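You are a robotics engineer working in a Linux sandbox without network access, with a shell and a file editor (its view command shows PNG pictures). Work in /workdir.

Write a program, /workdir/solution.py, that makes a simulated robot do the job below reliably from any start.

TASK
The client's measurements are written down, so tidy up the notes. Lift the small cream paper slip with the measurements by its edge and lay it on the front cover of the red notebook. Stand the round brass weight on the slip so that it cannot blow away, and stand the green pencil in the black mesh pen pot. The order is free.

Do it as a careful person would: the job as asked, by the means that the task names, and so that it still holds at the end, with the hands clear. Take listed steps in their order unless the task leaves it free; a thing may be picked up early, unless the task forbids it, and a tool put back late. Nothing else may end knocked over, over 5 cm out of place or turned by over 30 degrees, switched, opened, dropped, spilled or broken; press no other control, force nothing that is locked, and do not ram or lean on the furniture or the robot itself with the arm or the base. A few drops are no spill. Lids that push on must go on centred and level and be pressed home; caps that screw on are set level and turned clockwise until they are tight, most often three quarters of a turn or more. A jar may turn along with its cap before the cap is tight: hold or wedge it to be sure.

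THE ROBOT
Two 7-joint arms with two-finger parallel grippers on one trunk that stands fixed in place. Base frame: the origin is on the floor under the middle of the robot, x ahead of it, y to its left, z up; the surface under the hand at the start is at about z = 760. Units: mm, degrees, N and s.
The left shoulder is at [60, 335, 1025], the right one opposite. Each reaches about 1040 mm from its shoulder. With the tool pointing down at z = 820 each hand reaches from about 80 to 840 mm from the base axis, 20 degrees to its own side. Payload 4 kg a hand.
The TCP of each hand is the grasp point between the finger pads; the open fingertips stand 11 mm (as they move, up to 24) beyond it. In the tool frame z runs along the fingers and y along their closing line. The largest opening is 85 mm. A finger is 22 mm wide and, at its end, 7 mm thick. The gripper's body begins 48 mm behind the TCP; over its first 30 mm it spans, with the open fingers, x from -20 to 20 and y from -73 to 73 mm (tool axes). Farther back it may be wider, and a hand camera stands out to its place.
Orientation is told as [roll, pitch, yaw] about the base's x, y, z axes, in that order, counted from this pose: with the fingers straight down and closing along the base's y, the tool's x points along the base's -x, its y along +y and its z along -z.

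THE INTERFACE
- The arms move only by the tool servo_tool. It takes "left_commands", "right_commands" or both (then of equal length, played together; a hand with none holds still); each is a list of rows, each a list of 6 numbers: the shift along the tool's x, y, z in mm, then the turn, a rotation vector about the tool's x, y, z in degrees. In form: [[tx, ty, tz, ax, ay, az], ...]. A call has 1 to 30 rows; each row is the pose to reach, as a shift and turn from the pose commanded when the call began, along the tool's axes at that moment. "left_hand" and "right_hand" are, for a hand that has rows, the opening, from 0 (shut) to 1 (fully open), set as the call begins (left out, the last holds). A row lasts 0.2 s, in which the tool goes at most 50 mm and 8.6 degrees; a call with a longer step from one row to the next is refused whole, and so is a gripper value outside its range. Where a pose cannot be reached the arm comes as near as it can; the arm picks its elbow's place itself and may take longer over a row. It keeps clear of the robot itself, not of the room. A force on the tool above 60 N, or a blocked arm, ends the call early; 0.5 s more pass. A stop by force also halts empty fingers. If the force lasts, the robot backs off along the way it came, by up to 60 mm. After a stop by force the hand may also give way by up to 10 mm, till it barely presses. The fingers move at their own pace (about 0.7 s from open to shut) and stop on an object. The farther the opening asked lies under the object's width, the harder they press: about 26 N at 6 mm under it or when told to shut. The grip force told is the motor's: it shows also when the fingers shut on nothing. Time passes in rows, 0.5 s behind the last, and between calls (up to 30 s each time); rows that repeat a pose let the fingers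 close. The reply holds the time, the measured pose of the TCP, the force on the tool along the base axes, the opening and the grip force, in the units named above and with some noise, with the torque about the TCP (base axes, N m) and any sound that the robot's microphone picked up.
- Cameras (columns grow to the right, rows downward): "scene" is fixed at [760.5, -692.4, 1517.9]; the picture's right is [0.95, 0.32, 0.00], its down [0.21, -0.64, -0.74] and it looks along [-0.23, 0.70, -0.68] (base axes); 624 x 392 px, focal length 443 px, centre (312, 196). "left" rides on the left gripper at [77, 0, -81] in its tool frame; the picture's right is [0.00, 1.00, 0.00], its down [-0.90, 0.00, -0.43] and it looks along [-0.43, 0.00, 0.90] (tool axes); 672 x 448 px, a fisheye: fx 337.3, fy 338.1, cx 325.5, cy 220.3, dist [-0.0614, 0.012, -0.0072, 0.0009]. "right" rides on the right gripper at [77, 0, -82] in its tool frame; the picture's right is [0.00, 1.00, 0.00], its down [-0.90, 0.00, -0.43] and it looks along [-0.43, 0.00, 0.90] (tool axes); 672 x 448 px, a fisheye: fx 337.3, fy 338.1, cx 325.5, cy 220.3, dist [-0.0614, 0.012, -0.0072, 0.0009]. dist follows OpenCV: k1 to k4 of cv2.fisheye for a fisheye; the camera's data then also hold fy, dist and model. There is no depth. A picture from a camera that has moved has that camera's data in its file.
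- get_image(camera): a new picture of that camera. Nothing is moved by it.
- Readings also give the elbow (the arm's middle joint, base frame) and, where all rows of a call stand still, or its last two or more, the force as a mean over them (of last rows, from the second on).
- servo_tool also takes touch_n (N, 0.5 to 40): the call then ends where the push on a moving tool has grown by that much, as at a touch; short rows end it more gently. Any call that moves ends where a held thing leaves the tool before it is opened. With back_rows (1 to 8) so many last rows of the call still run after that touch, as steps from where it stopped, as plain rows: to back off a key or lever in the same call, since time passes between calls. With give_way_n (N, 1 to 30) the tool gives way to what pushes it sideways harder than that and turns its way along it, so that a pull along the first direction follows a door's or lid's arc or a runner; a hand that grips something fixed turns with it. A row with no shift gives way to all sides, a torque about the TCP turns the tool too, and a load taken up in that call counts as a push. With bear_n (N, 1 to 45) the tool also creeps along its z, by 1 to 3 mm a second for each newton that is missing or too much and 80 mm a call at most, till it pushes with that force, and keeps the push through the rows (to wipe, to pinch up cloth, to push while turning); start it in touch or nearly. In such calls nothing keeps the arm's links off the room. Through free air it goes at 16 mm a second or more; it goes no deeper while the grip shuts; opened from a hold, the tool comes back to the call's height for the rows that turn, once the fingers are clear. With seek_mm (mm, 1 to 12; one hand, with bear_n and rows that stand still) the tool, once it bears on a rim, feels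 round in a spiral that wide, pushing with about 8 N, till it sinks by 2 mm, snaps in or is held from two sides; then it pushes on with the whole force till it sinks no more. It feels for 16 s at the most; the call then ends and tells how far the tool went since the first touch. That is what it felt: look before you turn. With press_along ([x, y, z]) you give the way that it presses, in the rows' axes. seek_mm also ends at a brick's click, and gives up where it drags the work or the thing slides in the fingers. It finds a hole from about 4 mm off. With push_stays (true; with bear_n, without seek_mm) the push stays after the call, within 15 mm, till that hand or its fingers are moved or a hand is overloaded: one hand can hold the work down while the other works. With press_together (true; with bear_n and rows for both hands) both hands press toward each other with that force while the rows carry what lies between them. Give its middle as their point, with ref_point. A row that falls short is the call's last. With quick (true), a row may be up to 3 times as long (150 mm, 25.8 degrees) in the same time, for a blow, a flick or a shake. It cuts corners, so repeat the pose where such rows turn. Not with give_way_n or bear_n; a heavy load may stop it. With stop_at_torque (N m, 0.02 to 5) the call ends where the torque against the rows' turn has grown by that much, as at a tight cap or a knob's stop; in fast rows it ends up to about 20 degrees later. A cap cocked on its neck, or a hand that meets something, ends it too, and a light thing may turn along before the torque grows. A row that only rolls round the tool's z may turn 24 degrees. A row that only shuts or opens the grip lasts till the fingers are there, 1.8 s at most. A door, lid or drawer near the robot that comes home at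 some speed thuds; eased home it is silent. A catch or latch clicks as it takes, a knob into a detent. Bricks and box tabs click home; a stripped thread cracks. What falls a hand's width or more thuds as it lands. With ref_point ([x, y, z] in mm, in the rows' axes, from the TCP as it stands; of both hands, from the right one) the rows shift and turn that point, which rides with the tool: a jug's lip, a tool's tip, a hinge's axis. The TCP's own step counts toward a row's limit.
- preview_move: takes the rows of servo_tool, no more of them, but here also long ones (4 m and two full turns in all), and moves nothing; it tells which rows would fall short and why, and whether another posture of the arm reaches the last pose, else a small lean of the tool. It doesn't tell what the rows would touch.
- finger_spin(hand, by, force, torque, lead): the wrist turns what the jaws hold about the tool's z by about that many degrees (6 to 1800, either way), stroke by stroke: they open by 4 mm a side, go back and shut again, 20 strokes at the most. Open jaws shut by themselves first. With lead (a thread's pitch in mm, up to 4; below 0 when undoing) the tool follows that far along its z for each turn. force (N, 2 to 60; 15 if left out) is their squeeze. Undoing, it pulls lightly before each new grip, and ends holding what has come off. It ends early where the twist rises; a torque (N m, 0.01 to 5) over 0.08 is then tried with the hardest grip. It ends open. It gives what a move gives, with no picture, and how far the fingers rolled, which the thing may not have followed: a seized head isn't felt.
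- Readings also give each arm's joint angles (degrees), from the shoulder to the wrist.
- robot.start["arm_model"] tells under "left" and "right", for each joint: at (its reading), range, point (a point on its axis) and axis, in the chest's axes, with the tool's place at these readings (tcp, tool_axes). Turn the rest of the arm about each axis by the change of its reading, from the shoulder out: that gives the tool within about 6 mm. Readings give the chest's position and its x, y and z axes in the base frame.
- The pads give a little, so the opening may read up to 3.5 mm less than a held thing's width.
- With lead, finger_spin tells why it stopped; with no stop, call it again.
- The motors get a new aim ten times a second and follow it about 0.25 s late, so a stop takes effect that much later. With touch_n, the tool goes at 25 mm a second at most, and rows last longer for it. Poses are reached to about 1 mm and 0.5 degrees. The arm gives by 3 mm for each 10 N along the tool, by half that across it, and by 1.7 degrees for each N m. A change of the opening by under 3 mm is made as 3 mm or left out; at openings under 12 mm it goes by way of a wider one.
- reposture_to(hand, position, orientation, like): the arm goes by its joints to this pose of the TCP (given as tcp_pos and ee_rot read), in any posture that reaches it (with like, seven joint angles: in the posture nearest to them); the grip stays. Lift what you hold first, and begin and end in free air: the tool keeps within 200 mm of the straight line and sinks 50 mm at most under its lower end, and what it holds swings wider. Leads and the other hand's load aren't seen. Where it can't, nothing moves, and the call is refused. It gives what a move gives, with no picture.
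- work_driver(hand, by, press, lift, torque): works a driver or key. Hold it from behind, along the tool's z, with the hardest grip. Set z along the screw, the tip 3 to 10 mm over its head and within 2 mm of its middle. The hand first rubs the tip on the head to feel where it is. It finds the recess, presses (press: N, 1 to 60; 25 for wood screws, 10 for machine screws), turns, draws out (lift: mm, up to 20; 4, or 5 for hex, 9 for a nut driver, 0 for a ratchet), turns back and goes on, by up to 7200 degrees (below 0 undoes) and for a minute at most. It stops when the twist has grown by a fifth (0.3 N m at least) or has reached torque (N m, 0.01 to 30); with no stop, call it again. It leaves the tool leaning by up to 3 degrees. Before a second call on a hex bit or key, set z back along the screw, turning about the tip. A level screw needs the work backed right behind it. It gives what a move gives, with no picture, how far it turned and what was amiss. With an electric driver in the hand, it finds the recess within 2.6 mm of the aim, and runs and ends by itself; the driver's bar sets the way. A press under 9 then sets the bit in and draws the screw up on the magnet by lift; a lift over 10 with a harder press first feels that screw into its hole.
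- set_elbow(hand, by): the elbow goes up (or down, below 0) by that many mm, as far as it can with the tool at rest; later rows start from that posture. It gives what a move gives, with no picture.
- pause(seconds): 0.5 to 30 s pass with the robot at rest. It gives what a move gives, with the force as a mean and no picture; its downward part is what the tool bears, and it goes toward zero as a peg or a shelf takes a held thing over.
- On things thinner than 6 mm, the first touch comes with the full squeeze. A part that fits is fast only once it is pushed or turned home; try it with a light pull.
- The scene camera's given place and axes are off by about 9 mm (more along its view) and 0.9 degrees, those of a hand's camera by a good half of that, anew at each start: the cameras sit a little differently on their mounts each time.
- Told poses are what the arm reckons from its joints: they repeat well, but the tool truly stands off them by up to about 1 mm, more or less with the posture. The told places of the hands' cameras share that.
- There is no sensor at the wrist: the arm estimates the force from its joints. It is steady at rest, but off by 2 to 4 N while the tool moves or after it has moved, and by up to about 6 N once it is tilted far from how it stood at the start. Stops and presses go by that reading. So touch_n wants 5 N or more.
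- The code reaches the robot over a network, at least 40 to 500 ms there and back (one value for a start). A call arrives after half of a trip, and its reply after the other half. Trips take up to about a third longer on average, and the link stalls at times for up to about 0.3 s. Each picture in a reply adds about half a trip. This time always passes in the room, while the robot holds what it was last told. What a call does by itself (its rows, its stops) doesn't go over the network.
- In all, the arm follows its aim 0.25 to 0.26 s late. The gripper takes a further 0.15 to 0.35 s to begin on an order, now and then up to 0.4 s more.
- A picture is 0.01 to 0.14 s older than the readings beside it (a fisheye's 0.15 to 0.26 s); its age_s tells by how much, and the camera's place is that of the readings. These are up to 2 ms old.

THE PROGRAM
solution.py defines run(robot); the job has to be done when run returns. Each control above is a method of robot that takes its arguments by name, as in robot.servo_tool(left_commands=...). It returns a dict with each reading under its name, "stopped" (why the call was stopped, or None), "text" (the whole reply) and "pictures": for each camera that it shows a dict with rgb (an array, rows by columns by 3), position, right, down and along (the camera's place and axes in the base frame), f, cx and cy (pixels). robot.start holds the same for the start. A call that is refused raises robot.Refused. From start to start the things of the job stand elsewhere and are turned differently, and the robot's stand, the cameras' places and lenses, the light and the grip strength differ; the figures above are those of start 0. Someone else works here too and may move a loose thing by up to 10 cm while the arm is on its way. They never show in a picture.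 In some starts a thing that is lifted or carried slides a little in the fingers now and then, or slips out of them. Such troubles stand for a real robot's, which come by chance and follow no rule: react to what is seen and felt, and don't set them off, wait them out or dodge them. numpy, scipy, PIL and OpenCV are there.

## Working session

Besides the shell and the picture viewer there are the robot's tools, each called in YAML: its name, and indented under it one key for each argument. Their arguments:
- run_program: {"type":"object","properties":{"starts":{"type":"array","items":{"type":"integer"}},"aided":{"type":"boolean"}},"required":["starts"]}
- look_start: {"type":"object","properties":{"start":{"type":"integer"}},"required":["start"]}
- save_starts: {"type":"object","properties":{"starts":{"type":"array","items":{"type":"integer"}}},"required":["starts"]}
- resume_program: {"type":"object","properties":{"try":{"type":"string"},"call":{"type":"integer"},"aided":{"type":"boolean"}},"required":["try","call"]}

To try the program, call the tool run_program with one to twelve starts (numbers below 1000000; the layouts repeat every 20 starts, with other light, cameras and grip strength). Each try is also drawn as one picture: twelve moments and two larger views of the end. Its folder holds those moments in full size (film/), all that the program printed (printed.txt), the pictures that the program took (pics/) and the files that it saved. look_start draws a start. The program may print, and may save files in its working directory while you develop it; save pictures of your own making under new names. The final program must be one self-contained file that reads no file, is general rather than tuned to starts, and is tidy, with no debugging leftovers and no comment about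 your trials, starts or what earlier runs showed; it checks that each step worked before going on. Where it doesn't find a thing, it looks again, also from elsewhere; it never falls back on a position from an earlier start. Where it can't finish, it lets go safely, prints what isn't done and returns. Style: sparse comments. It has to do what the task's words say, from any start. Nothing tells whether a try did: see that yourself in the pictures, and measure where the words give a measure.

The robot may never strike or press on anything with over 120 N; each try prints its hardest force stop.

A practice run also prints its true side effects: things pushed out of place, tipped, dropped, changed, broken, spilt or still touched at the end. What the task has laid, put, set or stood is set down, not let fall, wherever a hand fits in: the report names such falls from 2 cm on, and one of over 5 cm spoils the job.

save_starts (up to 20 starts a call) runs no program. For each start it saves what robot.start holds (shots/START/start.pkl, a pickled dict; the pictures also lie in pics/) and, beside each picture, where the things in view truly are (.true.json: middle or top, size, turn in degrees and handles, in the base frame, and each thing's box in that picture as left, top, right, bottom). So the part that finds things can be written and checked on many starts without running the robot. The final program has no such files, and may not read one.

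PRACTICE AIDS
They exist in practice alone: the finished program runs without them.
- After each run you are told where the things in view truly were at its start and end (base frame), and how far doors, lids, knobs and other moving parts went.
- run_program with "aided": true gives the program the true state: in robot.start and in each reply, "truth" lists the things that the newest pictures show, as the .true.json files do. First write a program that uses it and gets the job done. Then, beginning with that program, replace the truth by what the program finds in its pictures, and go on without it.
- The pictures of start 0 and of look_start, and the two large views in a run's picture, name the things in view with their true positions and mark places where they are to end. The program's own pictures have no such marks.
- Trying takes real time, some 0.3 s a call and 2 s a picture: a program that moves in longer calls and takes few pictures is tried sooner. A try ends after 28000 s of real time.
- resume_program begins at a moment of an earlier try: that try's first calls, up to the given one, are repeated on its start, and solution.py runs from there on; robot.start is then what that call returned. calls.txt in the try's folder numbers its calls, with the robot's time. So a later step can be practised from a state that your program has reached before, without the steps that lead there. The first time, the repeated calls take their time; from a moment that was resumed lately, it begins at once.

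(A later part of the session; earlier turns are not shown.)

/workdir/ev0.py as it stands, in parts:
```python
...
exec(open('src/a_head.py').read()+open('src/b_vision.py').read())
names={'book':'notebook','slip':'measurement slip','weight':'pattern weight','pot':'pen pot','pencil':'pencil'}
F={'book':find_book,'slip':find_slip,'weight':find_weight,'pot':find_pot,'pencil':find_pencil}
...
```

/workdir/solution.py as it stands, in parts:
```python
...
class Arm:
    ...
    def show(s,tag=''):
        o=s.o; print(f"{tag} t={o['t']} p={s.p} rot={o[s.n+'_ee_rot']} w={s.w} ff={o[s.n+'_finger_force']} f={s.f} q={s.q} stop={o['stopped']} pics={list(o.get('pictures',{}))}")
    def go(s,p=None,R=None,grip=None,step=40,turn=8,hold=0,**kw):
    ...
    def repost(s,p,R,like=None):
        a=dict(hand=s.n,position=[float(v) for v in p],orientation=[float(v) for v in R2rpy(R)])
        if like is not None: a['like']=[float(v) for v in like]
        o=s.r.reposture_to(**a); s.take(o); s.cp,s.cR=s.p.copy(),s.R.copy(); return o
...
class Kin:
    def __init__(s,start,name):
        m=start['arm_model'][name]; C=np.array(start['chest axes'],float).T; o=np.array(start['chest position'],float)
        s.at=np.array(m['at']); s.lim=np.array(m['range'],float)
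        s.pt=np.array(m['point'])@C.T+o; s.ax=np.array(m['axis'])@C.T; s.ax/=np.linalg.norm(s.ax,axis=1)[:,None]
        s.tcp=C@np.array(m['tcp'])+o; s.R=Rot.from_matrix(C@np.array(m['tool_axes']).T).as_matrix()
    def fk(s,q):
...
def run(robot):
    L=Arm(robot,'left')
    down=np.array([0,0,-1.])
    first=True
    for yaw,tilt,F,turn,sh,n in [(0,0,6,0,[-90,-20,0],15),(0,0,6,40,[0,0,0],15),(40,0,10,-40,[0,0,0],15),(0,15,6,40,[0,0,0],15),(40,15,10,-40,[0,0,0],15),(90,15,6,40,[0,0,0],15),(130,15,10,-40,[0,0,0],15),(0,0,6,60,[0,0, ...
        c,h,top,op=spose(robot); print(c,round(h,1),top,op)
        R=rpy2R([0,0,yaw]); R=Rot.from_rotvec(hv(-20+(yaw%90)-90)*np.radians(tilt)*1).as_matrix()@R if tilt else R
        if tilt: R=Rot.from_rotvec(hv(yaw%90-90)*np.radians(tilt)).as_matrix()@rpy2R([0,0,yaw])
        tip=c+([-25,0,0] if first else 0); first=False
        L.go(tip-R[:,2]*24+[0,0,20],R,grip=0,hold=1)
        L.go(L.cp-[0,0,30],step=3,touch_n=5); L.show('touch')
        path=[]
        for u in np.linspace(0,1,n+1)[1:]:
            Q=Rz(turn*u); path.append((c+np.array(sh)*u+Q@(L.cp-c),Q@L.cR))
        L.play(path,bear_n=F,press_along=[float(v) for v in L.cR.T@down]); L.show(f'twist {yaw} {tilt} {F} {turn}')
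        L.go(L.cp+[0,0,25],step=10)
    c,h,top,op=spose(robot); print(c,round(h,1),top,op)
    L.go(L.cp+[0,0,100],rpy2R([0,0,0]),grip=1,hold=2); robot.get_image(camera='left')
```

View /workdir/tmp/m.png

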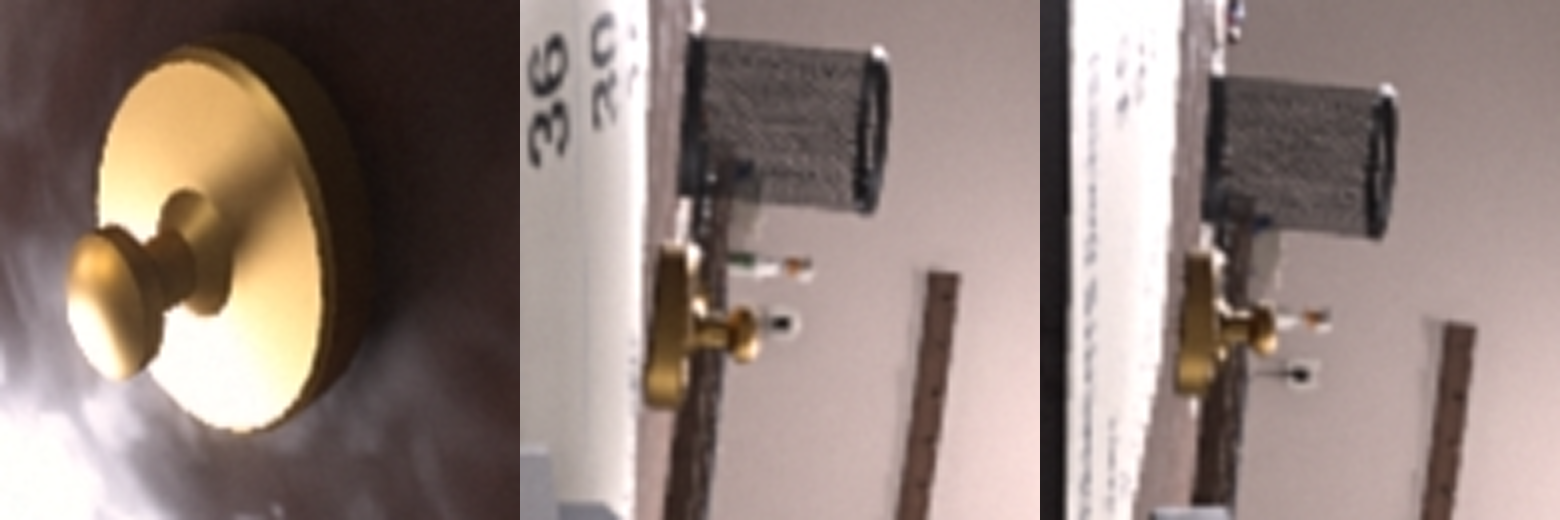

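```bash
cd /workdir; cat > src/a_head.py <<'E'
"""Lay the measurement slip on the notebook, weigh it down and stand the pencil in the pot.

The slip is drawn over the table's edge with the shut fingertips and taken there by its faces.
Every step looks first, acts once and looks again, until the pictures show it done.
"""
from dataclasses import dataclass
from itertools import product

import cv2
import numpy as np
from scipy import ndimage
from scipy.optimize import least_squares
from scipy.spatial.transform import Rotation

# Millimetres and degrees; rectangles are given as half length and half width.
TABLE_Z = 760.0
WORK_AREA = (np.array([150.0, -520.0]), np.array([960.0, 480.0]))
SLIP = np.array([74.0, 53.0])
BOOK, COVER_H = np.array([105.0, 75.0]), 13.0
WEIGHT_R, DISC_H, WEIGHT_H = 27.0, 11.0, 34.0
POT_R, POT_H = 39.0, 97.0
PENCIL_LEN, PENCIL_PAINT, PENCIL_R = 172.0, 152.0, 3.5


class Trouble(Exception):
    """A step didn't go as planned."""


def unit(deg):
    a = np.radians(deg)
    return np.stack([np.cos(a), np.sin(a)], -1)


def bearing(v):
    return float(np.degrees(np.arctan2(v[1], v[0])))


def wrap(deg, period=360.0):
    return (deg + period / 2) % period - period / 2


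def norm(v):
    return np.linalg.norm(v, axis=-1)


def lift(xy, z):
    xy = np.asarray(xy, float)
    return np.concatenate([xy, np.broadcast_to(z, xy.shape[:-1])[..., None]], -1)


def lattice(*ranges):
    return np.stack(np.meshgrid(*ranges, indexing="ij"), -1)


@dataclass
class Spot:
    """Where a thing lies: its middle, the direction of its length and how sure that is."""
    xy: np.ndarray
    angle: float = 0.0
    score: float = 0.0

    def world(self, local):
        local = np.asarray(local, float)
        return self.xy + local[..., :1] * unit(self.angle) + local[..., 1:] * unit(self.angle + 90)

    def local(self, xy):
        d = np.asarray(xy, float) - self.xy
        return np.stack([d @ unit(self.angle), d @ unit(self.angle + 90)], -1)

    def outside(self, half, xy):
        """Signed distance of points from a rectangle lying here, negative inside."""
        d = np.abs(self.local(xy)) - half
        return norm(np.maximum(d, 0)) + np.minimum(d.max(-1), 0)


def outline(half, step):
    """Points round a rectangle and their outward normals."""
    points, normals = [], []
    for axis, sign in product((0, 1), (1, -1)):
        run = half[1 - axis]
        side = np.zeros((int(2 * run / step) + 1, 2))
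        side[:, axis], side[:, 1 - axis] = sign * half[axis], np.linspace(-run, run, len(side))
        points.append(side)
        normals.append(np.tile(sign * np.eye(2)[axis], (len(side), 1)))
    return np.vstack(points), np.vstack(normals)

E
cat > src/b_vision.py <<'E'

# ---------------------------------------------------------------- seeing

def mounted(position, axes, error):
    """A camera's true place and axes from the told ones and the error of its mount."""
    turn = Rotation.from_rotvec(error[..., 3:], degrees=True).as_matrix()
    return position + (axes @ error[..., :3, None])[..., 0], axes @ turn


class View:
    """One picture as logarithmic colour maps, sampled at places in the room; hidden places read NaN."""

    def __init__(self, camera, picture, mount_error, fingers_open):
        self.camera, self.lens = camera, picture
        self.told = (np.array(picture["position"], float),
                     np.array([picture[k] for k in ("right", "down", "along")], float).T)
        self.position, self.axes = mounted(*self.told, mount_error)
        rgb = cv2.GaussianBlur(np.asarray(picture["rgb"], np.float32), (0, 0), 0.7)
        if camera != "scene":
            rgb[self.hidden(rgb.shape, fingers_open)] = np.nan
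        r, g, b = np.log(rgb + 12).transpose(2, 0, 1)
        self.maps = {"red": r - g - 0.5 * np.maximum(g - b, 0), "pale": (g + b) / 2,
                     "brass": g - b + 0.15 * g, "green": g - np.maximum(r, b - 0.1),
                     "warm": r - g, "light": r}

    def hidden(self, shape, fingers_open):
        v, u = np.mgrid[:shape[0], :shape[1]]
        du, dv = np.abs(u - self.lens["cx"]), v - self.lens["cy"]
        fingers = (dv > 15) & ((du > 85) | (dv > 165)) if fingers_open else dv > 2
        return fingers | (np.hypot(du, dv) > 325)

    def sample(self, name, points):
        x, y, z = np.moveaxis((points - self.position) @ self.axes, -1, 0)
        lens = self.lens
        if lens.get("model") == "fisheye":
            r = np.hypot(x, y) + 1e-9
            t = np.minimum(np.arctan2(r, z), 1.3)
            scale = t * np.polyval([*lens["dist"][::-1], 1.0], t * t) / r
        else:
            scale = 1 / np.maximum(z, 1e-3)
        pixels = [lens["cy"] + lens.get("fy", lens["f"]) * y * scale, lens["cx"] + lens["f"] * x * scale]
        return ndimage.map_coordinates(self.maps[name], pixels, order=1, cval=np.nan)

    def from_above(self, name, z, area, res):
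        """The map on the level z as an image whose first index runs along x and second along y."""
        return self.sample(name, lift(lattice(*(np.arange(lo, hi, res) for lo, hi in zip(*area))), z))


def known(values):
    return np.nan_to_num(values).astype(np.float32)


def correlate(image, kernel):
    return cv2.filter2D(image, -1, kernel.astype(np.float32), borderType=cv2.BORDER_CONSTANT)


def peak(score, area, res):
    index = np.unravel_index(np.argmax(score), score.shape)
    return Spot(area[0] + res * np.array(index), 0.0, float(score[index]))


def best_turned(image, area, res, step, rate):
    """The best place and angle of a shape; rate() scores it with its length along the first index."""
    size = int(np.hypot(*image.shape))
    middle = (np.array(image.shape) - 1) / 2
    best = Spot(area[0], 0.0, -1.0)
    for angle in np.arange(0, 180, step):
        turn = np.column_stack([unit(angle), unit(angle + 90)])
        start = middle - turn @ np.full(2, (size - 1) / 2)
        matrix = np.column_stack([turn[::-1, ::-1], start[::-1]])
        score = rate(cv2.warpAffine(image, matrix, (size, size), borderValue=np.nan,
                                    flags=cv2.INTER_LINEAR | cv2.WARP_INVERSE_MAP))
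        index = np.unravel_index(np.argmax(score), score.shape)
        if score[index] > best.score:
            best = Spot(area[0] + res * (start + turn @ index), float(angle), float(score[index]))
    return best


def edge_offsets(view, name, points, normals, reach):
    """How far out along each normal the map falls most steeply, and by how much."""
    steps = np.arange(-reach - 2, reach + 2.01, 0.5)
    profile = view.sample(name, points[:, None] + steps[:, None] * normals[:, None])
    fall = known(profile[:, :-8] - profile[:, 8:])
    weights = np.maximum(fall - 0.7 * fall.max(1, keepdims=True), 0) + 1e-9
    return weights @ steps[4:-4] / weights.sum(1), fall.max(1)


def fit_outline(view, name, rough, points, normals, z, contrast):
    """Moves an outline onto the picture's edges; the score is the share of it that lies on one."""
    spot = Spot(rough.xy.copy(), rough.angle)
    lever = points[:, 0] * normals[:, 1] - points[:, 1] * normals[:, 0]
    for reach in (8, 5, 4):
        out = spot.world(normals) - spot.xy
        offset, fall = edge_offsets(view, name, lift(spot.world(points), z), lift(out, 0), reach)
        terms = np.column_stack([out, np.radians(lever), np.ones(len(out))])
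        strength = np.clip(fall / contrast, 0, 1)
        miss = np.zeros(len(out))
        for _ in range(4):
            weighted = terms.T * strength ** 2 / (1 + (miss / 1.5) ** 2)
            fix = np.linalg.solve(weighted @ terms + np.diag([0.3, 0.3, 0.3, 3]), weighted @ offset)
            miss = offset - terms @ fix
        spot.xy += fix[:2]
        spot.angle += fix[2]
    spot.score = float(np.mean(strength * (np.abs(miss) < 3)))
    return spot


def find_rectangle(view, name, half, z, area, contrast, fill):
    res, gap = 3.0, 2
    length, width = (int(round(h / res)) for h in half)

    def rate(image):
        total = 0
        for axis, (far, run) in enumerate(((length, width), (width, length))):
            fall = known(np.roll(image, gap, axis) - np.roll(image, -gap, axis)) / contrast
            box = (2 * run - 3, 1) if axis == 0 else (1, 2 * run - 3)
            for sign in (1, -1):
                total = total + np.roll(cv2.blur(np.clip(sign * fall, -0.3, 1), box), -sign * far, axis)
        return total / 4 + 0.3 * cv2.blur(known(fill(image)), (2 * width - 3, 2 * length - 3))

    rough = best_turned(view.from_above(name, z, area, res), area, res, 4, rate)
    spot = fit_outline(view, name, rough, *outline(half, 4), z, contrast)
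    border = np.vstack([outline(half - inset, 4)[0] for inset in (6, 11)])
    filled = known(fill(view.sample(name, lift(spot.world(border), z)))).mean()
    spot.score = min(spot.score, 1.2 * float(filled))
    return spot


def find_book(view, area, z):
    return find_rectangle(view, "red", BOOK, z, area, 0.22, lambda red: np.clip((red - 0.3) / 0.25, 0, 1))


def find_slip(view, area, z):
    dark = np.nanpercentile(view.maps["pale"], 25)
    return find_rectangle(view, "pale", SLIP, z, area, 0.4, lambda pale: np.clip((pale - dark - 0.35) / 0.3, 0, 1))


def ring_kernel(inner, outer, res):
    n = int(outer / res) + 2
    x, y = np.mgrid[-n:n + 1, -n:n + 1] * res
    r = np.hypot(x, y)
    ring = np.clip((r - inner) / res + 0.5, 0, 1) * np.clip((outer - r) / res + 0.5, 0, 1)
    return ring / ring.sum(), np.arctan2(y, x)


def disc_score(image, radius, res, contrast):
    """How far round each place the map falls across a circle of that radius."""
    def moved(by):
        return cv2.warpAffine(image, np.float32([[1, 0, -by[1]], [0, 1, -by[0]]]), image.shape[::-1],
                              borderValue=np.nan)

    falls = [known(moved(way * (radius - 6) / res) - moved(way * (radius + 6) / res))
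             for way in unit(np.arange(0, 360, 15))]
    return np.clip(np.array(falls) / contrast, -0.5, 1).mean(0)


def find_weight(view, area, z):
    res = 2.0
    image = view.from_above("brass", z, area, res)
    yellow = known(np.clip((image - np.nanmedian(view.maps["brass"]) - 0.25) / 0.3, 0, 1))
    filled = correlate(yellow, ring_kernel(-res, WEIGHT_R - 3, res)[0])
    rough = peak(np.minimum(disc_score(image, WEIGHT_R, res, 0.35), 2 * filled), area, res)
    normals = unit(np.arange(0, 360, 6))
    spot = fit_outline(view, "brass", rough, WEIGHT_R * normals, normals, z, 0.25)
    spot.score = (spot.score + 2 * rough.score) / 3
    return spot


def find_pot(view, area, z):
    """The pot shows as a thin rim on the level z over a dull round floor."""
    res, floor_z = 1.5, z - POT_H + 3
    ring, phase = ring_kernel(POT_R - 2.5, POT_R + 2.5, res)
    xx = yy = xy = 0
    for name, gain in (("light", 1.0), ("warm", 2.0)):
        image = cv2.GaussianBlur(view.from_above(name, z, area, res), (0, 0), 0.8)
        gx, gy = (gain * known(g) for g in np.gradient(image))
        xx, yy, xy = xx + gx * gx, yy + gy * gy, xy + gx * gy
    xx, yy, xy = (cv2.GaussianBlur(t, (0, 0), 1.0) for t in (xx, yy, xy))
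    energy = xx + yy + 0.025 ** 2
    rim = (correlate((xx - yy) / energy, ring * np.cos(2 * phase))
           + correlate(2 * xy / energy, ring * np.sin(2 * phase)))
    dull = -view.from_above("warm", floor_z, area, res) - 0.3 * view.from_above("light", floor_z, area, res)
    floor = disc_score(cv2.GaussianBlur(dull, (0, 0), 1.0), POT_R - 1, res, 0.15)
    floor = cv2.dilate(floor, np.ones((5, 5)))
    return peak(np.sqrt(np.maximum(rim, 0) * np.maximum(floor, 0)), area, res)


def longest_run(flags):
    labels, count = ndimage.label(ndimage.binary_closing(flags, np.ones(7)))
    return labels == 1 + np.bincount(labels)[1:].argmax() if count else flags & False


def find_pencil(view, area, z):
    """The pencil lying flat; its angle points to the sharpened end."""
    res = 2.0

    def rate(image):
        beside = np.maximum(np.roll(image, 5, 1), np.roll(image, -5, 1))
        ridge = np.minimum((image - beside) / 0.3, (image + 0.1) / 0.2)
        return cv2.blur(np.clip(known(ridge), 0, 1), (1, int(PENCIL_PAINT / res)))

    rough = best_turned(view.from_above("green", z, area, res), area, res, 2, rate)
    along, across = np.arange(-130.0, 131), np.arange(-10, 10.1, 0.5)
    green = view.sample("green", lift(rough.world(lattice(along, across)), z))
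    paint = known(green - np.maximum(green[:, :1], green[:, -1:]))
    height = paint.max(1)
    run = longest_run((height > 0.45 * np.median(height[np.abs(along) < 60])) & (known(green).max(1) > 0))
    if abs(run.sum() - PENCIL_PAINT) > 15:
        return Spot(rough.xy, rough.angle, 0.5 * rough.score)
    weights = np.maximum(paint[run] - 0.5 * height[run, None], 0) + 1e-9
    slope, offset = np.polyfit(along[run], weights @ across / weights.sum(1), 1)
    middle = along[run].mean()
    spot = Spot(rough.world([middle, offset + slope * middle]), rough.angle + np.degrees(slope), rough.score)
    cone = lattice(run.sum() / 2 + np.arange(2.0, 11), [0.0])
    ahead, behind = (known(view.sample("light", lift(spot.world(end * cone), z))).mean() for end in (1, -1))
    spot.angle += 0 if ahead > behind else 180
    spot.xy = spot.world([(PENCIL_LEN - PENCIL_PAINT) / 2, 0])
    return spot


def find_held_pencil(view, tip, axes, side):
    """The far end of the pencil that stands out of the fingers along side * x, in the tool's axes."""
    reach = np.arange(18.0, 190)
    slant, depth = lattice(np.arange(-60, 60.1, 1), np.arange(-18, 6.1, 2)).reshape(-1, 2).T
    way = np.column_stack([side * unit(slant)[:, 0], 0 * slant, unit(slant)[:, 1]])
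    line = reach[:, None] * way[:, None] + depth[:, None, None] * np.array([0, 0, 1.0])
    green = np.clip(known(view.sample("green", tip + line @ axes.T)), 0, 0.5)
    best = np.argmax(green[:, reach < 120].mean(1))
    run = longest_run(green[best] > max(0.04, 0.35 * np.median(green[best, reach < 100])))
    return line[best][run][-1] if run.sum() > 60 else None


def pencil_stands_in(pot, views):
    """Whether two views agree on something green at nearly every level above the pot's rim."""
    across = np.arange(-70, 71, 2.0)
    room = lattice(pot.xy[0] + across, pot.xy[1] + across, TABLE_Z + POT_H + np.arange(6, 34, 3.0))
    votes = sum(ndimage.binary_dilation(known(view.sample("green", room)) > 0.05).astype(int) for view in views)
    return (votes >= 2).any((0, 1)).mean() > 0.7


def find_table_edge(view, xy):
    """The table's left edge beside xy: a point on it and its direction away from the robot."""
    along, across = np.arange(-260.0, 200, 5), np.arange(-20.0, 520)
    best = Spot(xy)
    for angle in np.arange(-8, 8.1, 0.5):
        frame = Spot(xy, angle)
        pale = view.sample("pale", lift(frame.world(lattice(along, across)), TABLE_Z))
        rise = pale[:, 4:] - pale[:, :-4]
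        score = np.tanh(known(rise) / 0.25).mean(0) / np.maximum(np.isfinite(rise).mean(0), 0.6)
        if score.max() > best.score:
            top = np.flatnonzero(score > 0.97 * score.max())
            top = top[np.abs(top - score.argmax()) < 5]
            best = Spot(frame.world([0, across[2 + top].mean()]), float(angle), float(score.max()))
    return best


@dataclass(frozen=True)
class Kind:
    find: object
    level: float  # height of the outline that is fitted
    sure: float  # score that counts in any view
    distance: float  # of a close look
    half: tuple  # footprint: a rectangle widened by a radius
    radius: float
    height: float


KINDS = {
    "notebook": Kind(find_book, COVER_H, 0.65, 350, tuple(BOOK), 3, COVER_H + 4),
    "slip": Kind(find_slip, 0, 0.75, 320, tuple(SLIP), 0, 0),
    "weight": Kind(find_weight, DISC_H / 2, 0.7, 270, (0, 0), WEIGHT_R, WEIGHT_H),
    "pot": Kind(find_pot, POT_H, 0.55, 260, (0, 0), POT_R + 2, POT_H + 1),
    "pencil": Kind(find_pencil, PENCIL_R, 0.75, 290, (PENCIL_LEN / 2, 0), PENCIL_R, 2 * PENCIL_R),
}


class Desk:
    """What is known of the things. Sightings of a thing at rest also calibrate the cameras' mounts."""
    CAMERAS = ("left", "right", "scene")
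    MOUNT_PLAY = np.repeat([[4.0, 0.5], [4.0, 0.5], [8.0, 0.8]], 3, axis=1)

    def __init__(self):
        self.things, self.source = {}, {}
        self.sightings = []
        self.mounts = np.zeros((3, 6))

    def view(self, camera, picture, fingers_open):
        return View(camera, picture, self.mounts[self.CAMERAS.index(camera)], fingers_open)

    def expect(self, name, spot):
        """The robot has moved a thing to about there, or taken it up (None)."""
        self.source.pop(name, None)
        self.things.pop(name, None)
        if spot is not None:
            self.things[name] = spot

    def base(self, name, xy):
        """The height of what a thing lying at xy rests on."""
        book = self.things.get("notebook")
        on_cover = name != "notebook" and book is not None and book.outside(BOOK, xy) < 0
        return TABLE_Z + COVER_H * on_cover

    def gap(self, name, xy):
        return self.things[name].outside(KINDS[name].half, xy) - KINDS[name].radius

    def notice(self, view, sought=(), close=None, tolerance=28.0):
        """Looks for the known things near their places and the sought ones anywhere; returns those seen."""
        seen = []
        for name, kind in KINDS.items():
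            old = self.things.get(name)
            if name in sought:
                area, z = WORK_AREA, TABLE_Z + kind.level
            elif old is not None:
                reach = norm(kind.half) + kind.radius + 125
                area, z = (old.xy - reach, old.xy + reach), self.base(name, old.xy) + kind.level
            else:
                continue
            spot = kind.find(view, area, z)
            if self.base(name, spot.xy) + kind.level != z:
                z = self.base(name, spot.xy) + kind.level
                spot = kind.find(view, (spot.xy - 130, spot.xy + 130), z)
            if spot.score >= kind.sure * (0.8 if name == close else 1):
                self.record(view, name, spot, z, name == close, tolerance)
                seen.append(name)
        if seen:
            self.calibrate()
        return seen

    def record(self, view, name, spot, z, trusted, tolerance):
        ray = lift(spot.xy, z) - view.position
        noise = (0.4 + 0.002 * norm(ray)) * (2 if name in ("pot", "pencil") else 1) / spot.score ** 2
        old = self.sightings[self.source[name]] if name in self.source else None
        at_rest = old is not None and norm(spot.xy - self.things[name].xy) < tolerance
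        if at_rest and name not in ("pot", "weight"):
            at_rest = abs(wrap(spot.angle - self.things[name].angle, 180)) < 6
        self.sightings.append({"camera": self.CAMERAS.index(view.camera), "position": view.told[0],
                               "axes": view.told[1], "ray": ray @ view.axes, "z": z, "noise": noise,
                               "rest": old["rest"] if at_rest else len(self.sightings)})
        if trusted or not at_rest or noise < 1.2 * old["noise"]:
            self.things[name], self.source[name] = spot, len(self.sightings) - 1

    def calibrate(self):
        s = {key: np.array([one[key] for one in self.sightings]) for key in self.sightings[0]}
        share = (s["rest"][:, None] == s["rest"]) / s["noise"] ** 2
        share /= share.sum(1, keepdims=True)

        def places(mounts):
            position, axes = mounted(s["position"], s["axes"], mounts[s["camera"]])
            ray = (axes @ s["ray"][..., None])[..., 0]
            return position[:, :2] + ray[:, :2] * ((s["z"] - position[:, 2]) / ray[:, 2])[:, None]

        def misfit(x):
            xy = places(x.reshape(3, 6) * self.MOUNT_PLAY)
            return np.concatenate([((xy - share @ xy) / s["noise"][:, None]).ravel(), x])

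        fit = least_squares(misfit, (self.mounts / self.MOUNT_PLAY).ravel(), loss="soft_l1", f_scale=2.0,
                            max_nfev=30)
        self.mounts = fit.x.reshape(3, 6) * self.MOUNT_PLAY
        xy = places(self.mounts)
        for name, index in self.source.items():
            self.things[name] = Spot(xy[index], self.things[name].angle, self.things[name].score)

E
cat > src/c_motion.py <<'E'

# ---------------------------------------------------------------- moving
# A pose is the point of the shut fingertips, the heading that the fingers lean toward,
# their lean from straight down, and the spin about their own line.

TIP = 24.3
DOWN = np.diag([-1.0, 1.0, -1.0])
CAMERA = np.array([77.0, 0.0, -81.0 - TIP])
SIGHT = np.array([-0.13, 0.0, 0.99])  # through the middle of the picture's part that the fingers leave free
FULL_OPENING = 85.0


def pose(xy, z, heading, lean, spin):
    return np.array([*xy, z, heading, lean, spin], float)


def raised(start, by):
    return start + np.array([0, 0, by, 0, 0, 0])


def tool_axes(poses):
    angles = poses[..., 3:] * [1, -1, 1]
    matrices = Rotation.from_euler("ZYZ", angles.reshape(-1, 3), degrees=True).as_matrix() @ DOWN
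    return matrices.reshape(*angles.shape, 3)


def holding(point, at, heading, lean, spin):
    """The pose that brings a point given in the tool's axes to a place."""
    result = pose((0, 0), 0, heading, lean, spin)
    result[:3] = at - tool_axes(result) @ point
    return result


def pose_of(tip, axes, near):
    lean = np.degrees(np.arccos(np.clip(-axes[2, 2], -1, 1)))
    heading, lean = (near[3] + wrap(bearing(axes[:, 2]) - near[3]), lean) if lean > 1.5 else (near[3], 0)
    spin = -bearing(axes[:, 0] @ tool_axes(pose((0, 0), 0, heading, lean, 0)))
    return pose(tip[:2], tip[2], heading, lean, near[5] + wrap(spin - near[5]))


def turn_between(a, b):
    return Rotation.from_matrix(b @ np.swapaxes(a, -1, -2)).as_rotvec(degrees=True)


def between(keys, step, turn):
    """Evenly spaced poses along key poses, without the first."""
    path = []
    for a, b in zip(keys[:-1], keys[1:]):
        d = np.abs(b - a)
        angle = np.hypot(d[..., 3] + d[..., 5], d[..., 4])
        count = int(np.ceil(max(norm(d[..., :3]).max() / step, angle.max() / turn, 1)))
        path += [a + (b - a) * i / count for i in range(1, count + 1)]
    return path


def hand_balls(opening):
    """Balls (x, y, z, radius) that cover the hand, in the tool's axes from the fingertips."""
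    jaws = [(0, s * y, z, r) for s in (1, -1) for y, z, r in
            ((opening / 2 + 2, -11, 11), (opening / 2 + 18, -40, 16), (opening / 8 + 44, -86, 19))]
    body = [(0, 0, -115, 42), (-42, 0, -106, 24), (80, 0, -112, 24), (55, 0, -165, 35)]
    return np.array(jaws + body + [(0, 0, z, 48) for z in (-160, -215, -275, -334)], float)


class Chain:
    """An arm's kinematics, for many postures at once."""

    def __init__(self, start, name):
        model = start["arm_model"][name]
        chest, origin = np.array(start["chest axes"], float), np.array(start["chest position"], float)
        self.zero = np.array(model["at"], float)
        self.low, self.high = np.array(model["range"], float).T
        self.points = np.array(model["point"]) @ chest + origin
        self.axes = np.array(model["axis"]) @ chest
        self.axes /= norm(self.axes)[:, None]
        self.tool = Rotation.from_matrix((np.array(model["tool_axes"]) @ chest).T).as_matrix()
        self.tip = np.array(model["tcp"]) @ chest + origin + TIP * self.tool[:, 2]
        self.cross = np.cross(np.eye(3), self.axes[:, None])
        self.shoulder = self.points[1]

    def forward(self, joints):
        a = np.radians(joints - self.zero)[..., None, None]
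        turns = np.eye(3) + np.sin(a) * self.cross + (1 - np.cos(a)) * (self.cross @ self.cross)
        turn, shift = np.broadcast_to(np.eye(3), (len(joints), 3, 3)), 0
        points, axes = [], []
        for j in range(7):
            points.append(turn @ self.points[j] + shift)
            axes.append(turn @ self.axes[j])
            turn = turn @ turns[:, j]
            shift = points[-1] - turn @ self.points[j]
        return turn @ self.tip + shift, turn @ self.tool, np.stack(points, 1), np.stack(axes, 1)

    def solve(self, poses, joints, rounds, afresh=False):
        """Damped least squares from the given joints; returns the joints and whether they reach."""
        goal = tool_axes(poses)
        ease = np.array([1, 1, 0.15 if afresh else 1, 1, 1, 1, 1.0])
        for left in range(rounds, -1, -1):
            tip, tool, points, axes = self.forward(joints)
            error = np.hstack([(poses[:, :3] - tip) / 300, np.radians(turn_between(tool, goal))])
            if not left:
                return joints, norm(error) < 0.012
            rates = np.concatenate([np.cross(axes, tip[:, None] - points) / 300, axes], 2)
            eased = rates * ease[:, None]
            step = (eased @ np.linalg.solve(rates.swapaxes(1, 2) @ eased + 0.002 * np.eye(6),
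                                            error[..., None]))[..., 0]
            joints = joints + np.degrees(step) * np.minimum(1, 0.5 / (np.abs(step).max(1, keepdims=True) + 1e-9))
            if afresh:
                joints[:, 6] = wrap(joints[:, 6])
            joints[:, :6] = np.clip(joints[:, :6], self.low[:6], self.high[:6])

    def seeds(self, poses, swivel):
        wrist = poses[:, :3] - 334 * tool_axes(poses)[:, :, 2] - self.shoulder
        joints = np.tile([0.0, 45, swivel, 70, 0, 60, 0], (len(poses), 1))
        joints[:, 0] = np.sign(self.axes[0, 2]) * np.degrees(np.arctan2(wrist[:, 1], wrist[:, 0])) + swivel / 2
        return joints

    def strain(self, joints):
        """A cost for nearness to the joints' ends and to a straight elbow or wrist."""
        room = np.minimum(joints - self.low, self.high - joints)
        room[:, 3] = np.minimum(self.high[3] - joints[:, 3] + 2, (joints[:, 3] - 12) * 0.7)
        room[:, 6] *= 0.6
        cost = 0.25 * (np.maximum(16 - room, 0) ** 2).sum(1) + np.maximum(20 - np.abs(joints[:, 5]), 0)
        return np.where(room.min(1) < 4, np.inf, cost)

    def balls(self, joints, hand):
        """The middles and radii of balls over the hand, the forearm and the upper arm."""
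        tip, tool, points, _ = self.forward(joints)
        part = np.linspace(0.2, 1, 5)[:, None]
        links = [points[:, a, None] + part * (points[:, b, None] - points[:, a, None]) for a, b in ((5, 3), (3, 1))]
        middles = np.concatenate([tip[:, None] + hand[:, :3] @ tool.swapaxes(1, 2), *links], 1)
        return middles, np.concatenate([hand[:, 3], np.full(10, 55.0)])


@dataclass
class Plan:
    cost: float
    keys: np.ndarray
    note: object = None
    joints: np.ndarray = None


class Hand:
    def __init__(self, robot, name):
        self.robot, self.name = robot, name
        self.chain = Chain(robot.start, name)
        self.load, self.trail = None, []
        self.read(robot.start, np.zeros(6))

    def read(self, reply, aim):
        """Takes in a reply; tells whether the hand is at the pose aimed at."""
        self.joints = np.array(reply[f"{self.name}_joint angles"], float)
        self.width = reply[f"{self.name}_gripper_width"]
        self.axes = Rotation.from_euler("xyz", reply[f"{self.name}_ee_rot"], degrees=True).as_matrix() @ DOWN
        self.tip = np.array(reply[f"{self.name}_tcp_pos"], float) + TIP * self.axes[:, 2]
        turned = norm(turn_between(self.axes, tool_axes(aim))) > 2.5
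        self.pose = pose_of(self.tip, self.axes, aim) if turned else np.concatenate([self.tip, aim[3:]])
        return not turned and norm(self.tip - aim[:3]) < 8

    def play(self, tips, axes, aim, opening=None, **how):
        shifts = (tips - TIP * axes[:, :, 2] - self.tip + TIP * self.axes[:, 2]) @ self.axes
        turns = Rotation.from_matrix(self.axes.T @ axes).as_rotvec(degrees=True)
        how[f"{self.name}_commands"] = np.hstack([shifts, turns]).tolist()
        if opening is not None:
            how[f"{self.name}_hand"] = opening / FULL_OPENING
        if "bear_n" in how:
            how["press_along"] = (-self.axes[2]).tolist()
        reply = self.robot.servo_tool(**how)
        return reply["stopped"], self.read(reply, aim)

    def move(self, *keys, step=35, turn=7, opening=None, **how):
        """Goes along key poses; with touch_n it tells whether it ended at a touch."""
        path = np.array(between([self.pose, *keys], step, turn))
        for part in np.array_split(path, -(-len(path) // 30)):
            begin = self.pose
            stopped, arrived = self.play(part[:, :3], tool_axes(part), part[-1], opening, **how)
            opening = None
            if self.load:
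                done = np.argmin(norm(part[:, :3] - self.tip) + norm(turn_between(tool_axes(part), self.axes)))
                self.trail += [begin, *part[:done]]
                if not self.holds():
                    raise Trouble(f"the {self.load[0]} slipped out of the fingers")
            if stopped and "touch_n" in how:
                return True
            if stopped or not arrived:
                raise Trouble(f"the {self.name} hand didn't get there: {stopped or 'out of reach'}")
        return False

    def touch_down(self, expected, beyond=8, **how):
        """Sinks till it touches about where expected; a stop on the way counts only if it comes again there."""
        last = None
        while self.move(raised(expected, -beyond), step=3, touch_n=5, **how):
            if self.pose[2] < expected[2] + 4:
                return
            if last is not None and last - self.pose[2] < 2:
                raise Trouble(f"the {self.name} hand met something on its way down")
            last = self.pose[2]
            self.move(raised(self.pose, 2))

    def set_opening(self, opening):
        self.play(self.tip[None], self.axes[None], self.pose, opening)

    def take(self, name, least, most):
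        self.set_opening(0.0)
        if not least <= self.width <= most:
            raise Trouble(f"the fingers missed the {name}")
        self.load, self.trail = (name, least), []

    def holds(self):
        return self.load is not None and self.width >= 0.6 * self.load[1]

    def travel(self, plan):
        """Goes through free air to the plan's first pose, in the planned posture."""
        goal, axes = plan.keys[0], tool_axes(plan.keys[0])
        if np.abs(plan.joints - self.joints).max() > 25:
            angles = Rotation.from_matrix(axes @ DOWN).as_euler("xyz", degrees=True)
            try:
                reply = self.robot.reposture_to(hand=self.name, position=(goal[:3] - TIP * axes[:, 2]).tolist(),
                                                orientation=angles.tolist(), like=plan.joints.tolist())
                if self.read(reply, goal):
                    return
            except self.robot.Refused:
                pass
        count = int(np.abs(plan.joints - self.joints).sum() / 2) + 2
        tips, tools, _, _ = self.chain.forward(np.linspace(self.joints, plan.joints, count))
        progress = np.cumsum(np.maximum(norm(np.diff(tips, axis=0)) / 25,
                                        norm(turn_between(tools[:-1], tools[1:])) / 5))
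        rows = np.append(1 + np.flatnonzero(np.diff(np.floor(progress))), count - 1)
        for part in np.array_split(rows, -(-len(rows) // 30)):
            aim = pose_of(tips[part[-1]], tools[part[-1]], goal)
            stopped, arrived = self.play(tips[part], tools[part], aim)
            if stopped or norm(self.tip - aim[:3]) > 25:
                raise Trouble(f"the {self.name} hand found no way there")
        self.pose = np.concatenate([self.tip, goal[3:]]) if arrived else self.pose
        if norm(self.tip - goal[:3]) > 8 or not arrived:
            self.move(goal)

E
cat > src/d_job.py <<'E'

# ---------------------------------------------------------------- the job

PRESS_N = 6.0
OVERHANG, BITE = 45.0, 24.0  # of the slip: past the table's edge, and between the fingers
SLIP_HANG = 118.0
KNOB_GRIP_Z = 16.0
PENCIL_GRIP = 132.0  # from the end that it will stand on
PENCIL_LEAN = 8.0


class Job:
    def __init__(self, robot):
        self.robot = robot
        self.left, self.right = Hand(robot, "left"), Hand(robot, "right")
        self.desk = Desk()
        self.edge = None
        self.in_view = []
        self.top = TABLE_Z
        self.pencil_put = False
        self.parked = set()

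    def other(self, hand):
        return self.right if hand is self.left else self.left

    def nearest_hands(self, *places):
        return sorted((self.left, self.right), key=lambda h: max(norm(xy - h.chain.shoulder[:2]) for xy in places))

    # planning

    def clearance(self, hand, joints, balls, ignore):
        """The least distance of each posture from the things, the robot's uprights and the other arm."""
        middles, radii = hand.chain.balls(joints, balls)
        xy, z = middles[..., :2], middles[..., 2]
        gaps = [z[:, len(balls):] - radii[len(balls):] - TABLE_Z - 40]
        for name, spot in self.desk.things.items():
            if name != "slip" and name not in ignore:
                gap, height = self.desk.gap(name, xy), self.desk.base(name, spot.xy) + KINDS[name].height
                if name == "pot" and self.pencil_put:
                    gap, height = gap - 35, TABLE_Z + PENCIL_LEN + 5
                gaps.append(np.hypot(np.maximum(gap, 0), np.maximum(z - height, 0)) - radii)
        for upright in (np.zeros(2), self.left.chain.shoulder[:2], self.right.chain.shoulder[:2]):
            gaps.append(norm(xy[:, :len(balls)] - upright) - 60 - radii[:len(balls)])
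        other = self.other(hand)
        theirs, their_radii = other.chain.balls(other.joints[None], hand_balls(FULL_OPENING))
        gaps.append((norm(middles[:, :, None] - theirs[0]) - their_radii).min(2) - radii - 25)
        return np.min([gap.min(1) for gap in gaps], 0)

    def rate(self, hand, plans, opening=FULL_OPENING, ignore=(), load=(), onward=False):
        """Adds to each plan's cost what reach and room make of it, infinite where it can't be done.

        Plans begin with a free move to their first pose, or onward from the present posture.
        """
        chain, count = hand.chain, len(plans)
        keys = np.array([plan.keys for plan in plans]).swapaxes(0, 1)
        balls = np.vstack([hand_balls(opening), *load])
        first = np.tile(hand.joints, (count, 1))
        if onward:
            keys = np.concatenate([np.tile(hand.pose, (1, count, 1)), keys])
            cost, room = np.zeros(count), np.full(count, np.inf)
        else:
            seeds = np.vstack([first, chain.seeds(keys[0], -5), chain.seeds(keys[0], -35)])
            keys = np.tile(keys, (1, 3, 1))
            first, reached = chain.solve(keys[0], seeds, 35, afresh=True)
            cost = np.where(reached, 0.08 * np.abs(first - hand.joints).max(1), np.inf)
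            cost += 0.3 * np.maximum(np.abs(first[:, 2] + 15) - 25, 0) + 30 * (first[:, 5] < 0)
            room = np.full(len(first), np.inf)
            for part in np.linspace(0.1, 0.9, 9):
                joints = hand.joints + part * (first - hand.joints)
                lowest = chain.forward(joints)[0][:, 2] - TABLE_Z - 40
                room = np.minimum(room, np.minimum(self.clearance(hand, joints, hand_balls(FULL_OPENING), ()), lowest))
        joints, strain = first, 0
        for poses in [keys[0]] * (not onward) + between(keys, 40, 12):
            joints, reached = chain.solve(poses, joints, 4)
            strain = np.maximum(strain, np.where(reached, chain.strain(joints), np.inf))
            room = np.minimum(room, self.clearance(hand, joints, balls, ignore))
        cost += strain + np.where(room < 2, np.inf, 1.5 * np.maximum(25 - room, 0))
        for i, plan in enumerate(plans):
            best = i + count * np.argmin(cost[i::count])
            plan.cost, plan.joints = plan.cost + cost[best], first[best]

    def choose(self, hand, plans, **how):
        """The cheapest plan that can be done, or None."""
        plans, best = sorted(plans, key=lambda plan: plan.cost), None
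        for start in range(0, len(plans), 48):
            batch = plans[start:start + 48]
            if best is not None and best.cost < batch[0].cost + 10:
                break
            self.rate(hand, batch, **how)
            best = min([plan for plan in (*batch, best) if plan and plan.cost < np.inf],
                       key=lambda plan: plan.cost, default=None)
        return best

    def begin(self, hand, plans, purpose, **how):
        """Takes the hand to the first pose of the best plan, if need be by way of its resting place."""
        fresh = [Plan(plan.cost, plan.keys, plan.note) for plan in plans]
        plan = self.choose(hand, plans, **how)
        if plan is None and len(self.parked) < 2:
            self.park(self.other(hand))
            self.park(hand)
            plan = self.choose(hand, fresh, **how)
        if plan is None:
            raise Trouble(f"the {hand.name} hand has no way to {purpose}")
        self.parked.discard(hand)
        hand.travel(plan)
        return plan

    def park(self, hand):
        if hand in self.parked:
            return
        side = np.sign(hand.chain.shoulder[1])
        plans = [Plan(0, [pose((430, side * 390), 1110, -side * 35, 20, spin)]) for spin in (0, side * 40)]
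        plan = self.choose(hand, plans)
        if plan is None:
            hand.move(raised(hand.pose, max(40, 1000 - hand.pose[2])))
            plan = self.choose(hand, [Plan(0, plan.keys) for plan in plans])
        if plan is None:
            raise Trouble(f"the {hand.name} hand has no way to its resting place")
        hand.travel(plan)
        self.parked.add(hand)

    # looking

    def picture(self, camera):
        hand = {"left": self.left, "right": self.right}.get(camera)
        picture = self.robot.get_image(camera=camera)["pictures"][camera]
        return self.desk.view(camera, picture, hand is not None and hand.width > 80)

    def look(self, hand, point, distance, leans=(0, 12, 24, 36), swings=(0, -35, 35), spins=range(0, 360, 45)):
        radial = bearing(point - hand.chain.shoulder)
        plans = [Plan(0.6 * (lean - leans[0]) + 0.05 * abs(swing - swings[0]),
                      [holding(CAMERA + distance * SIGHT, point, radial + swing, lean, spin)])
                 for lean, swing, spin in product(leans, swings, spins)]
        self.begin(hand, plans, "look there")
        if hand.width < 80:
            hand.set_opening(FULL_OPENING)
        else:
            self.robot.pause(seconds=0.5)
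        return self.picture(hand.name)

    def search(self, name):
        """Looks for a thing over the whole desk, from one place after another."""
        for camera in ("scene", "right", "left"):
            if name in self.desk.notice(self.picture(camera), sought=[name]):
                return
        places = [(self.left, (640, 130)), (self.left, (380, 130)), (self.right, (380, -200)),
                  (self.right, (660, -200)), (self.right, (800, -50))]
        for hand, xy in places:
            self.park(self.other(hand))
            if name in self.desk.notice(self.look(hand, lift(xy, TABLE_Z), 430), sought=[name]):
                return
        raise Trouble(f"the {name} is nowhere to be seen")

    def locate(self, hand, name, distance=0, **how):
        """Takes a close look at a thing, from other sides if the first shows it badly."""
        self.park(self.other(hand))
        sides = [how, {}, {"leans": (22, 32), "swings": (60, 30, 90)}, {"leans": (22, 32), "swings": (-60, -30, -90)}]
        for side in sides:
            if name not in self.desk.things:
                self.search(name)
            guess = self.desk.things[name].xy
            point = lift(guess, self.desk.base(name, guess) + KINDS[name].level)
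            view = self.look(hand, point, max(distance, KINDS[name].distance), **side)
            self.in_view = self.desk.notice(view, close=name)
            if name not in self.in_view:
                self.search(name)
            elif self.desk.things[name].score > 0.85 or norm(self.desk.things[name].xy - guess) < 30:
                return view
        raise Trouble(f"the {name} can't be made out")

    def moved(self, name, *cameras):
        """Whether fresh pictures show a thing away from where it was."""
        before = self.desk.things[name]
        for camera in cameras:
            if name in self.desk.notice(self.picture(camera)):
                break
        after = self.desk.things[name]
        return norm(after.xy - before.xy) > 10 or abs(wrap(after.angle - before.angle, 180)) > 6

    def survey(self):
        for camera in Desk.CAMERAS:
            view = self.desk.view(camera, self.robot.start["pictures"][camera], True)
            self.desk.notice(view, sought=KINDS, tolerance=60)
        for name in KINDS:
            if name not in self.desk.things:
                self.search(name)
        return True

    def calibrate(self, hand, name):
        """Two looks with the hand turned half round show how its camera sits."""
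        side = np.sign(hand.chain.shoulder[1])
        for spin in (45, 215):
            self.locate(hand, name, leans=(0, 12, 24), swings=(0,), spins=side * (spin + np.array([-15, 0, 15])))
        return True

    # the slip

    def stroke_plans(self, course, press, cost):
        """Ways to draw the slip along a course of (x, y, angle) by a point of it."""
        course = between(np.array([pose(c[:2], 0, c[2], 0, 0) for c in course]), 1e9, 15)
        course = [Spot(c[:2], c[3]) for c in course]
        return course, cost

    def draw(self, courses, press):
        """Presses on a point of the slip and draws it along the best of the courses (cost, places)."""
        slip = self.desk.things["slip"]
        xy = slip.world(press)
        z = self.top + self.desk.base("slip", xy) - TABLE_Z
        radial = bearing(xy - self.left.chain.shoulder[:2])
        plans = []
        for (cost, places), lean, spin in product(courses, (0, 14, 26), (0, 90, 180, 270)):
            keys = [pose(place.world(press), z, radial + place.angle - (slip.angle + places[-1].angle) / 2, lean, spin)
                    for place in (slip, *places)]
            keys[1:] = [raised(key, 0) for key in keys[1:]]
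            for key in keys:
                key[2] += 8 * np.sin(np.radians(lean))
            tilted = lean * (0.3 if spin % 180 else 1.2)
            plans.append(Plan(cost + tilted, [raised(keys[0], 100), *keys, raised(keys[-1], 100)], places[-1]))
        plan = self.begin(self.left, plans, "press on the slip", opening=0, ignore=["notebook"])
        hand, keys = self.left, plan.keys
        hand.move(raised(keys[1], 40), opening=0)
        hand.move(raised(keys[1], 14), raised(keys[1], 14), raised(keys[1], 14), step=13)
        hand.touch_down(keys[1])
        felt = hand.pose[2] - keys[1][2]
        self.desk.expect("slip", plan.note)
        hand.move(*(raised(key, felt) for key in keys[2:-1]), step=7, turn=3.5, bear_n=PRESS_N)
        hand.move(raised(hand.pose, 15), step=8)
        hand.move(keys[-1])

    def grip_keys(self, rim, heading, lean):
        """From above to between the fingers, for a slip whose free edge has its middle at rim."""
        inside = pose(rim + BITE * unit(heading), self.top + 0.5, heading, lean, -90)
        before = pose(rim - 28 * unit(heading), self.top - 2, heading, lean, -90)
        return [raised(before, 130), before, inside]

    def grip_plans(self, slip):
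        """Ways to take the slip where it now hangs over the table's edge."""
        plans = []
        for inward in (slip.angle, slip.angle + 180):
            rim = slip.xy - SLIP[0] * unit(inward)
            if abs(wrap(inward - self.edge.angle + 90)) < 42 and self.edge.local(rim)[1] > OVERHANG - 9:
                plans += [Plan(abs(skew) + (84 - lean), self.grip_keys(rim, wrap(inward + skew), lean), -skew)
                          for skew, lean in product((0, 8, -8, 15, 22), (84, 78))]
        return plans

    def slide_to_edge(self, slip):
        """Draws the slip round the other things until a short side hangs over the table's edge within reach."""
        goals = []
        for along, slant in product(np.arange(-300, 201, 25), (10, 20, 30)):
            rim, inward = self.edge.world([along, OVERHANG]), self.edge.angle - 90 + slant
            if rim[0] > 440:
                keys = self.grip_keys(rim, inward, 84)
                goals.append(Plan(0.2 * abs(slant - 20), keys[1:], Spot(rim + SLIP[0] * unit(inward), inward)))
        self.rate_goals(goals)
        rim_points = outline(SLIP, 9)[0]
        others = [name for name in self.desk.things if name != "slip"]
        courses = []
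        detours = [Spot(xy) for xy in lattice(*[np.arange(-150, 151, 50.0)] * 2).reshape(-1, 2) + slip.xy
                   if self.edge.local(xy)[1] < -50 and xy[0] > 330]
        now = {name: self.desk.gap(name, slip.world(rim_points)).min() for name in others}
        for goal in (goal for goal in goals if goal.cost < np.inf):
            end = Spot(goal.note.xy, slip.angle + wrap(goal.note.angle - slip.angle, 180))
            for via, part in product([(slip.xy + end.xy) / 2, *(d.xy for d in detours)], (0.5, 0, 1)):
                middle = Spot(via, slip.angle + part * (end.angle - slip.angle))
                length = norm(via - slip.xy) + norm(end.xy - via)
                cost = goal.cost + 0.1 * length + 0.1 * abs(end.angle - slip.angle) + 2 * abs(part - 0.5)
                courses.append((cost, [middle, end]))
        free = []
        for cost, places in sorted(courses, key=lambda course: course[0]):
            if len(free) >= 8 and cost > sorted(c for c, _ in free)[3]:
                break
            swept = np.array([spot.world(rim_points) for spot in sweep([slip, *places], 8)])
            room = {name: self.desk.gap(name, swept).min(1) for name in others}
            if all(room[name].min() > min(4, now[name] - 0.5) for name in others):
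                free.append((cost + sum(np.maximum(15 - gaps, 0).mean() for gaps in room.values()), places))
        if not free:
            if "weight" in now and now["weight"] < 120:
                return self.put_weight_aside()
            raise Trouble("the slip has no free way to the table's edge")
        free = sorted(free, key=lambda course: course[0])[:4]
        end = free[0][1][-1]
        inner = 14 * np.sign(unit(end.angle) @ unit(self.edge.angle - 90))
        self.draw([(cost, sweep([slip, *places], 3)) for cost, places in free
                   if abs(places[-1].angle - end.angle) < 90], np.array([inner, 0]))

    def rate_goals(self, goals):
        for goal in goals:
            goal.keys = [raised(goal.keys[0], 130), *goal.keys]
        self.rate(self.left, goals, opening=36)

    def lay_plans(self, skew):
        """Ways to bring the hanging slip over the cover and lay it down, far end first."""
        hand, book = self.left, self.desk.things["notebook"]
        cover, plans = self.top + COVER_H, []
        for heading, lean in product(np.arange(-250, -39, 6.0), (50, 43)):
            askew = abs(wrap(heading + skew - book.angle, 180))
            way = unit(heading)
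            tip = book.xy - SLIP[0] * unit(heading + skew) + BITE * way
            over = pose(tip + 85 * way, self.top + SLIP_HANG + 50, heading, lean, -90)
            down = pose(tip, cover + 8 * np.sin(np.radians(lean)), heading, lean, -90)
            away = pose(tip - 38 * way, down[2] + 12, heading, lean, -90)
            rest = [over, raised(over, cover + SLIP_HANG - over[2]), raised(down, 14), down, away, raised(away, 90)]
            for moved, turned in ((0.5, 0.5), (0.9, 0.4), (0.3, 0.6)):
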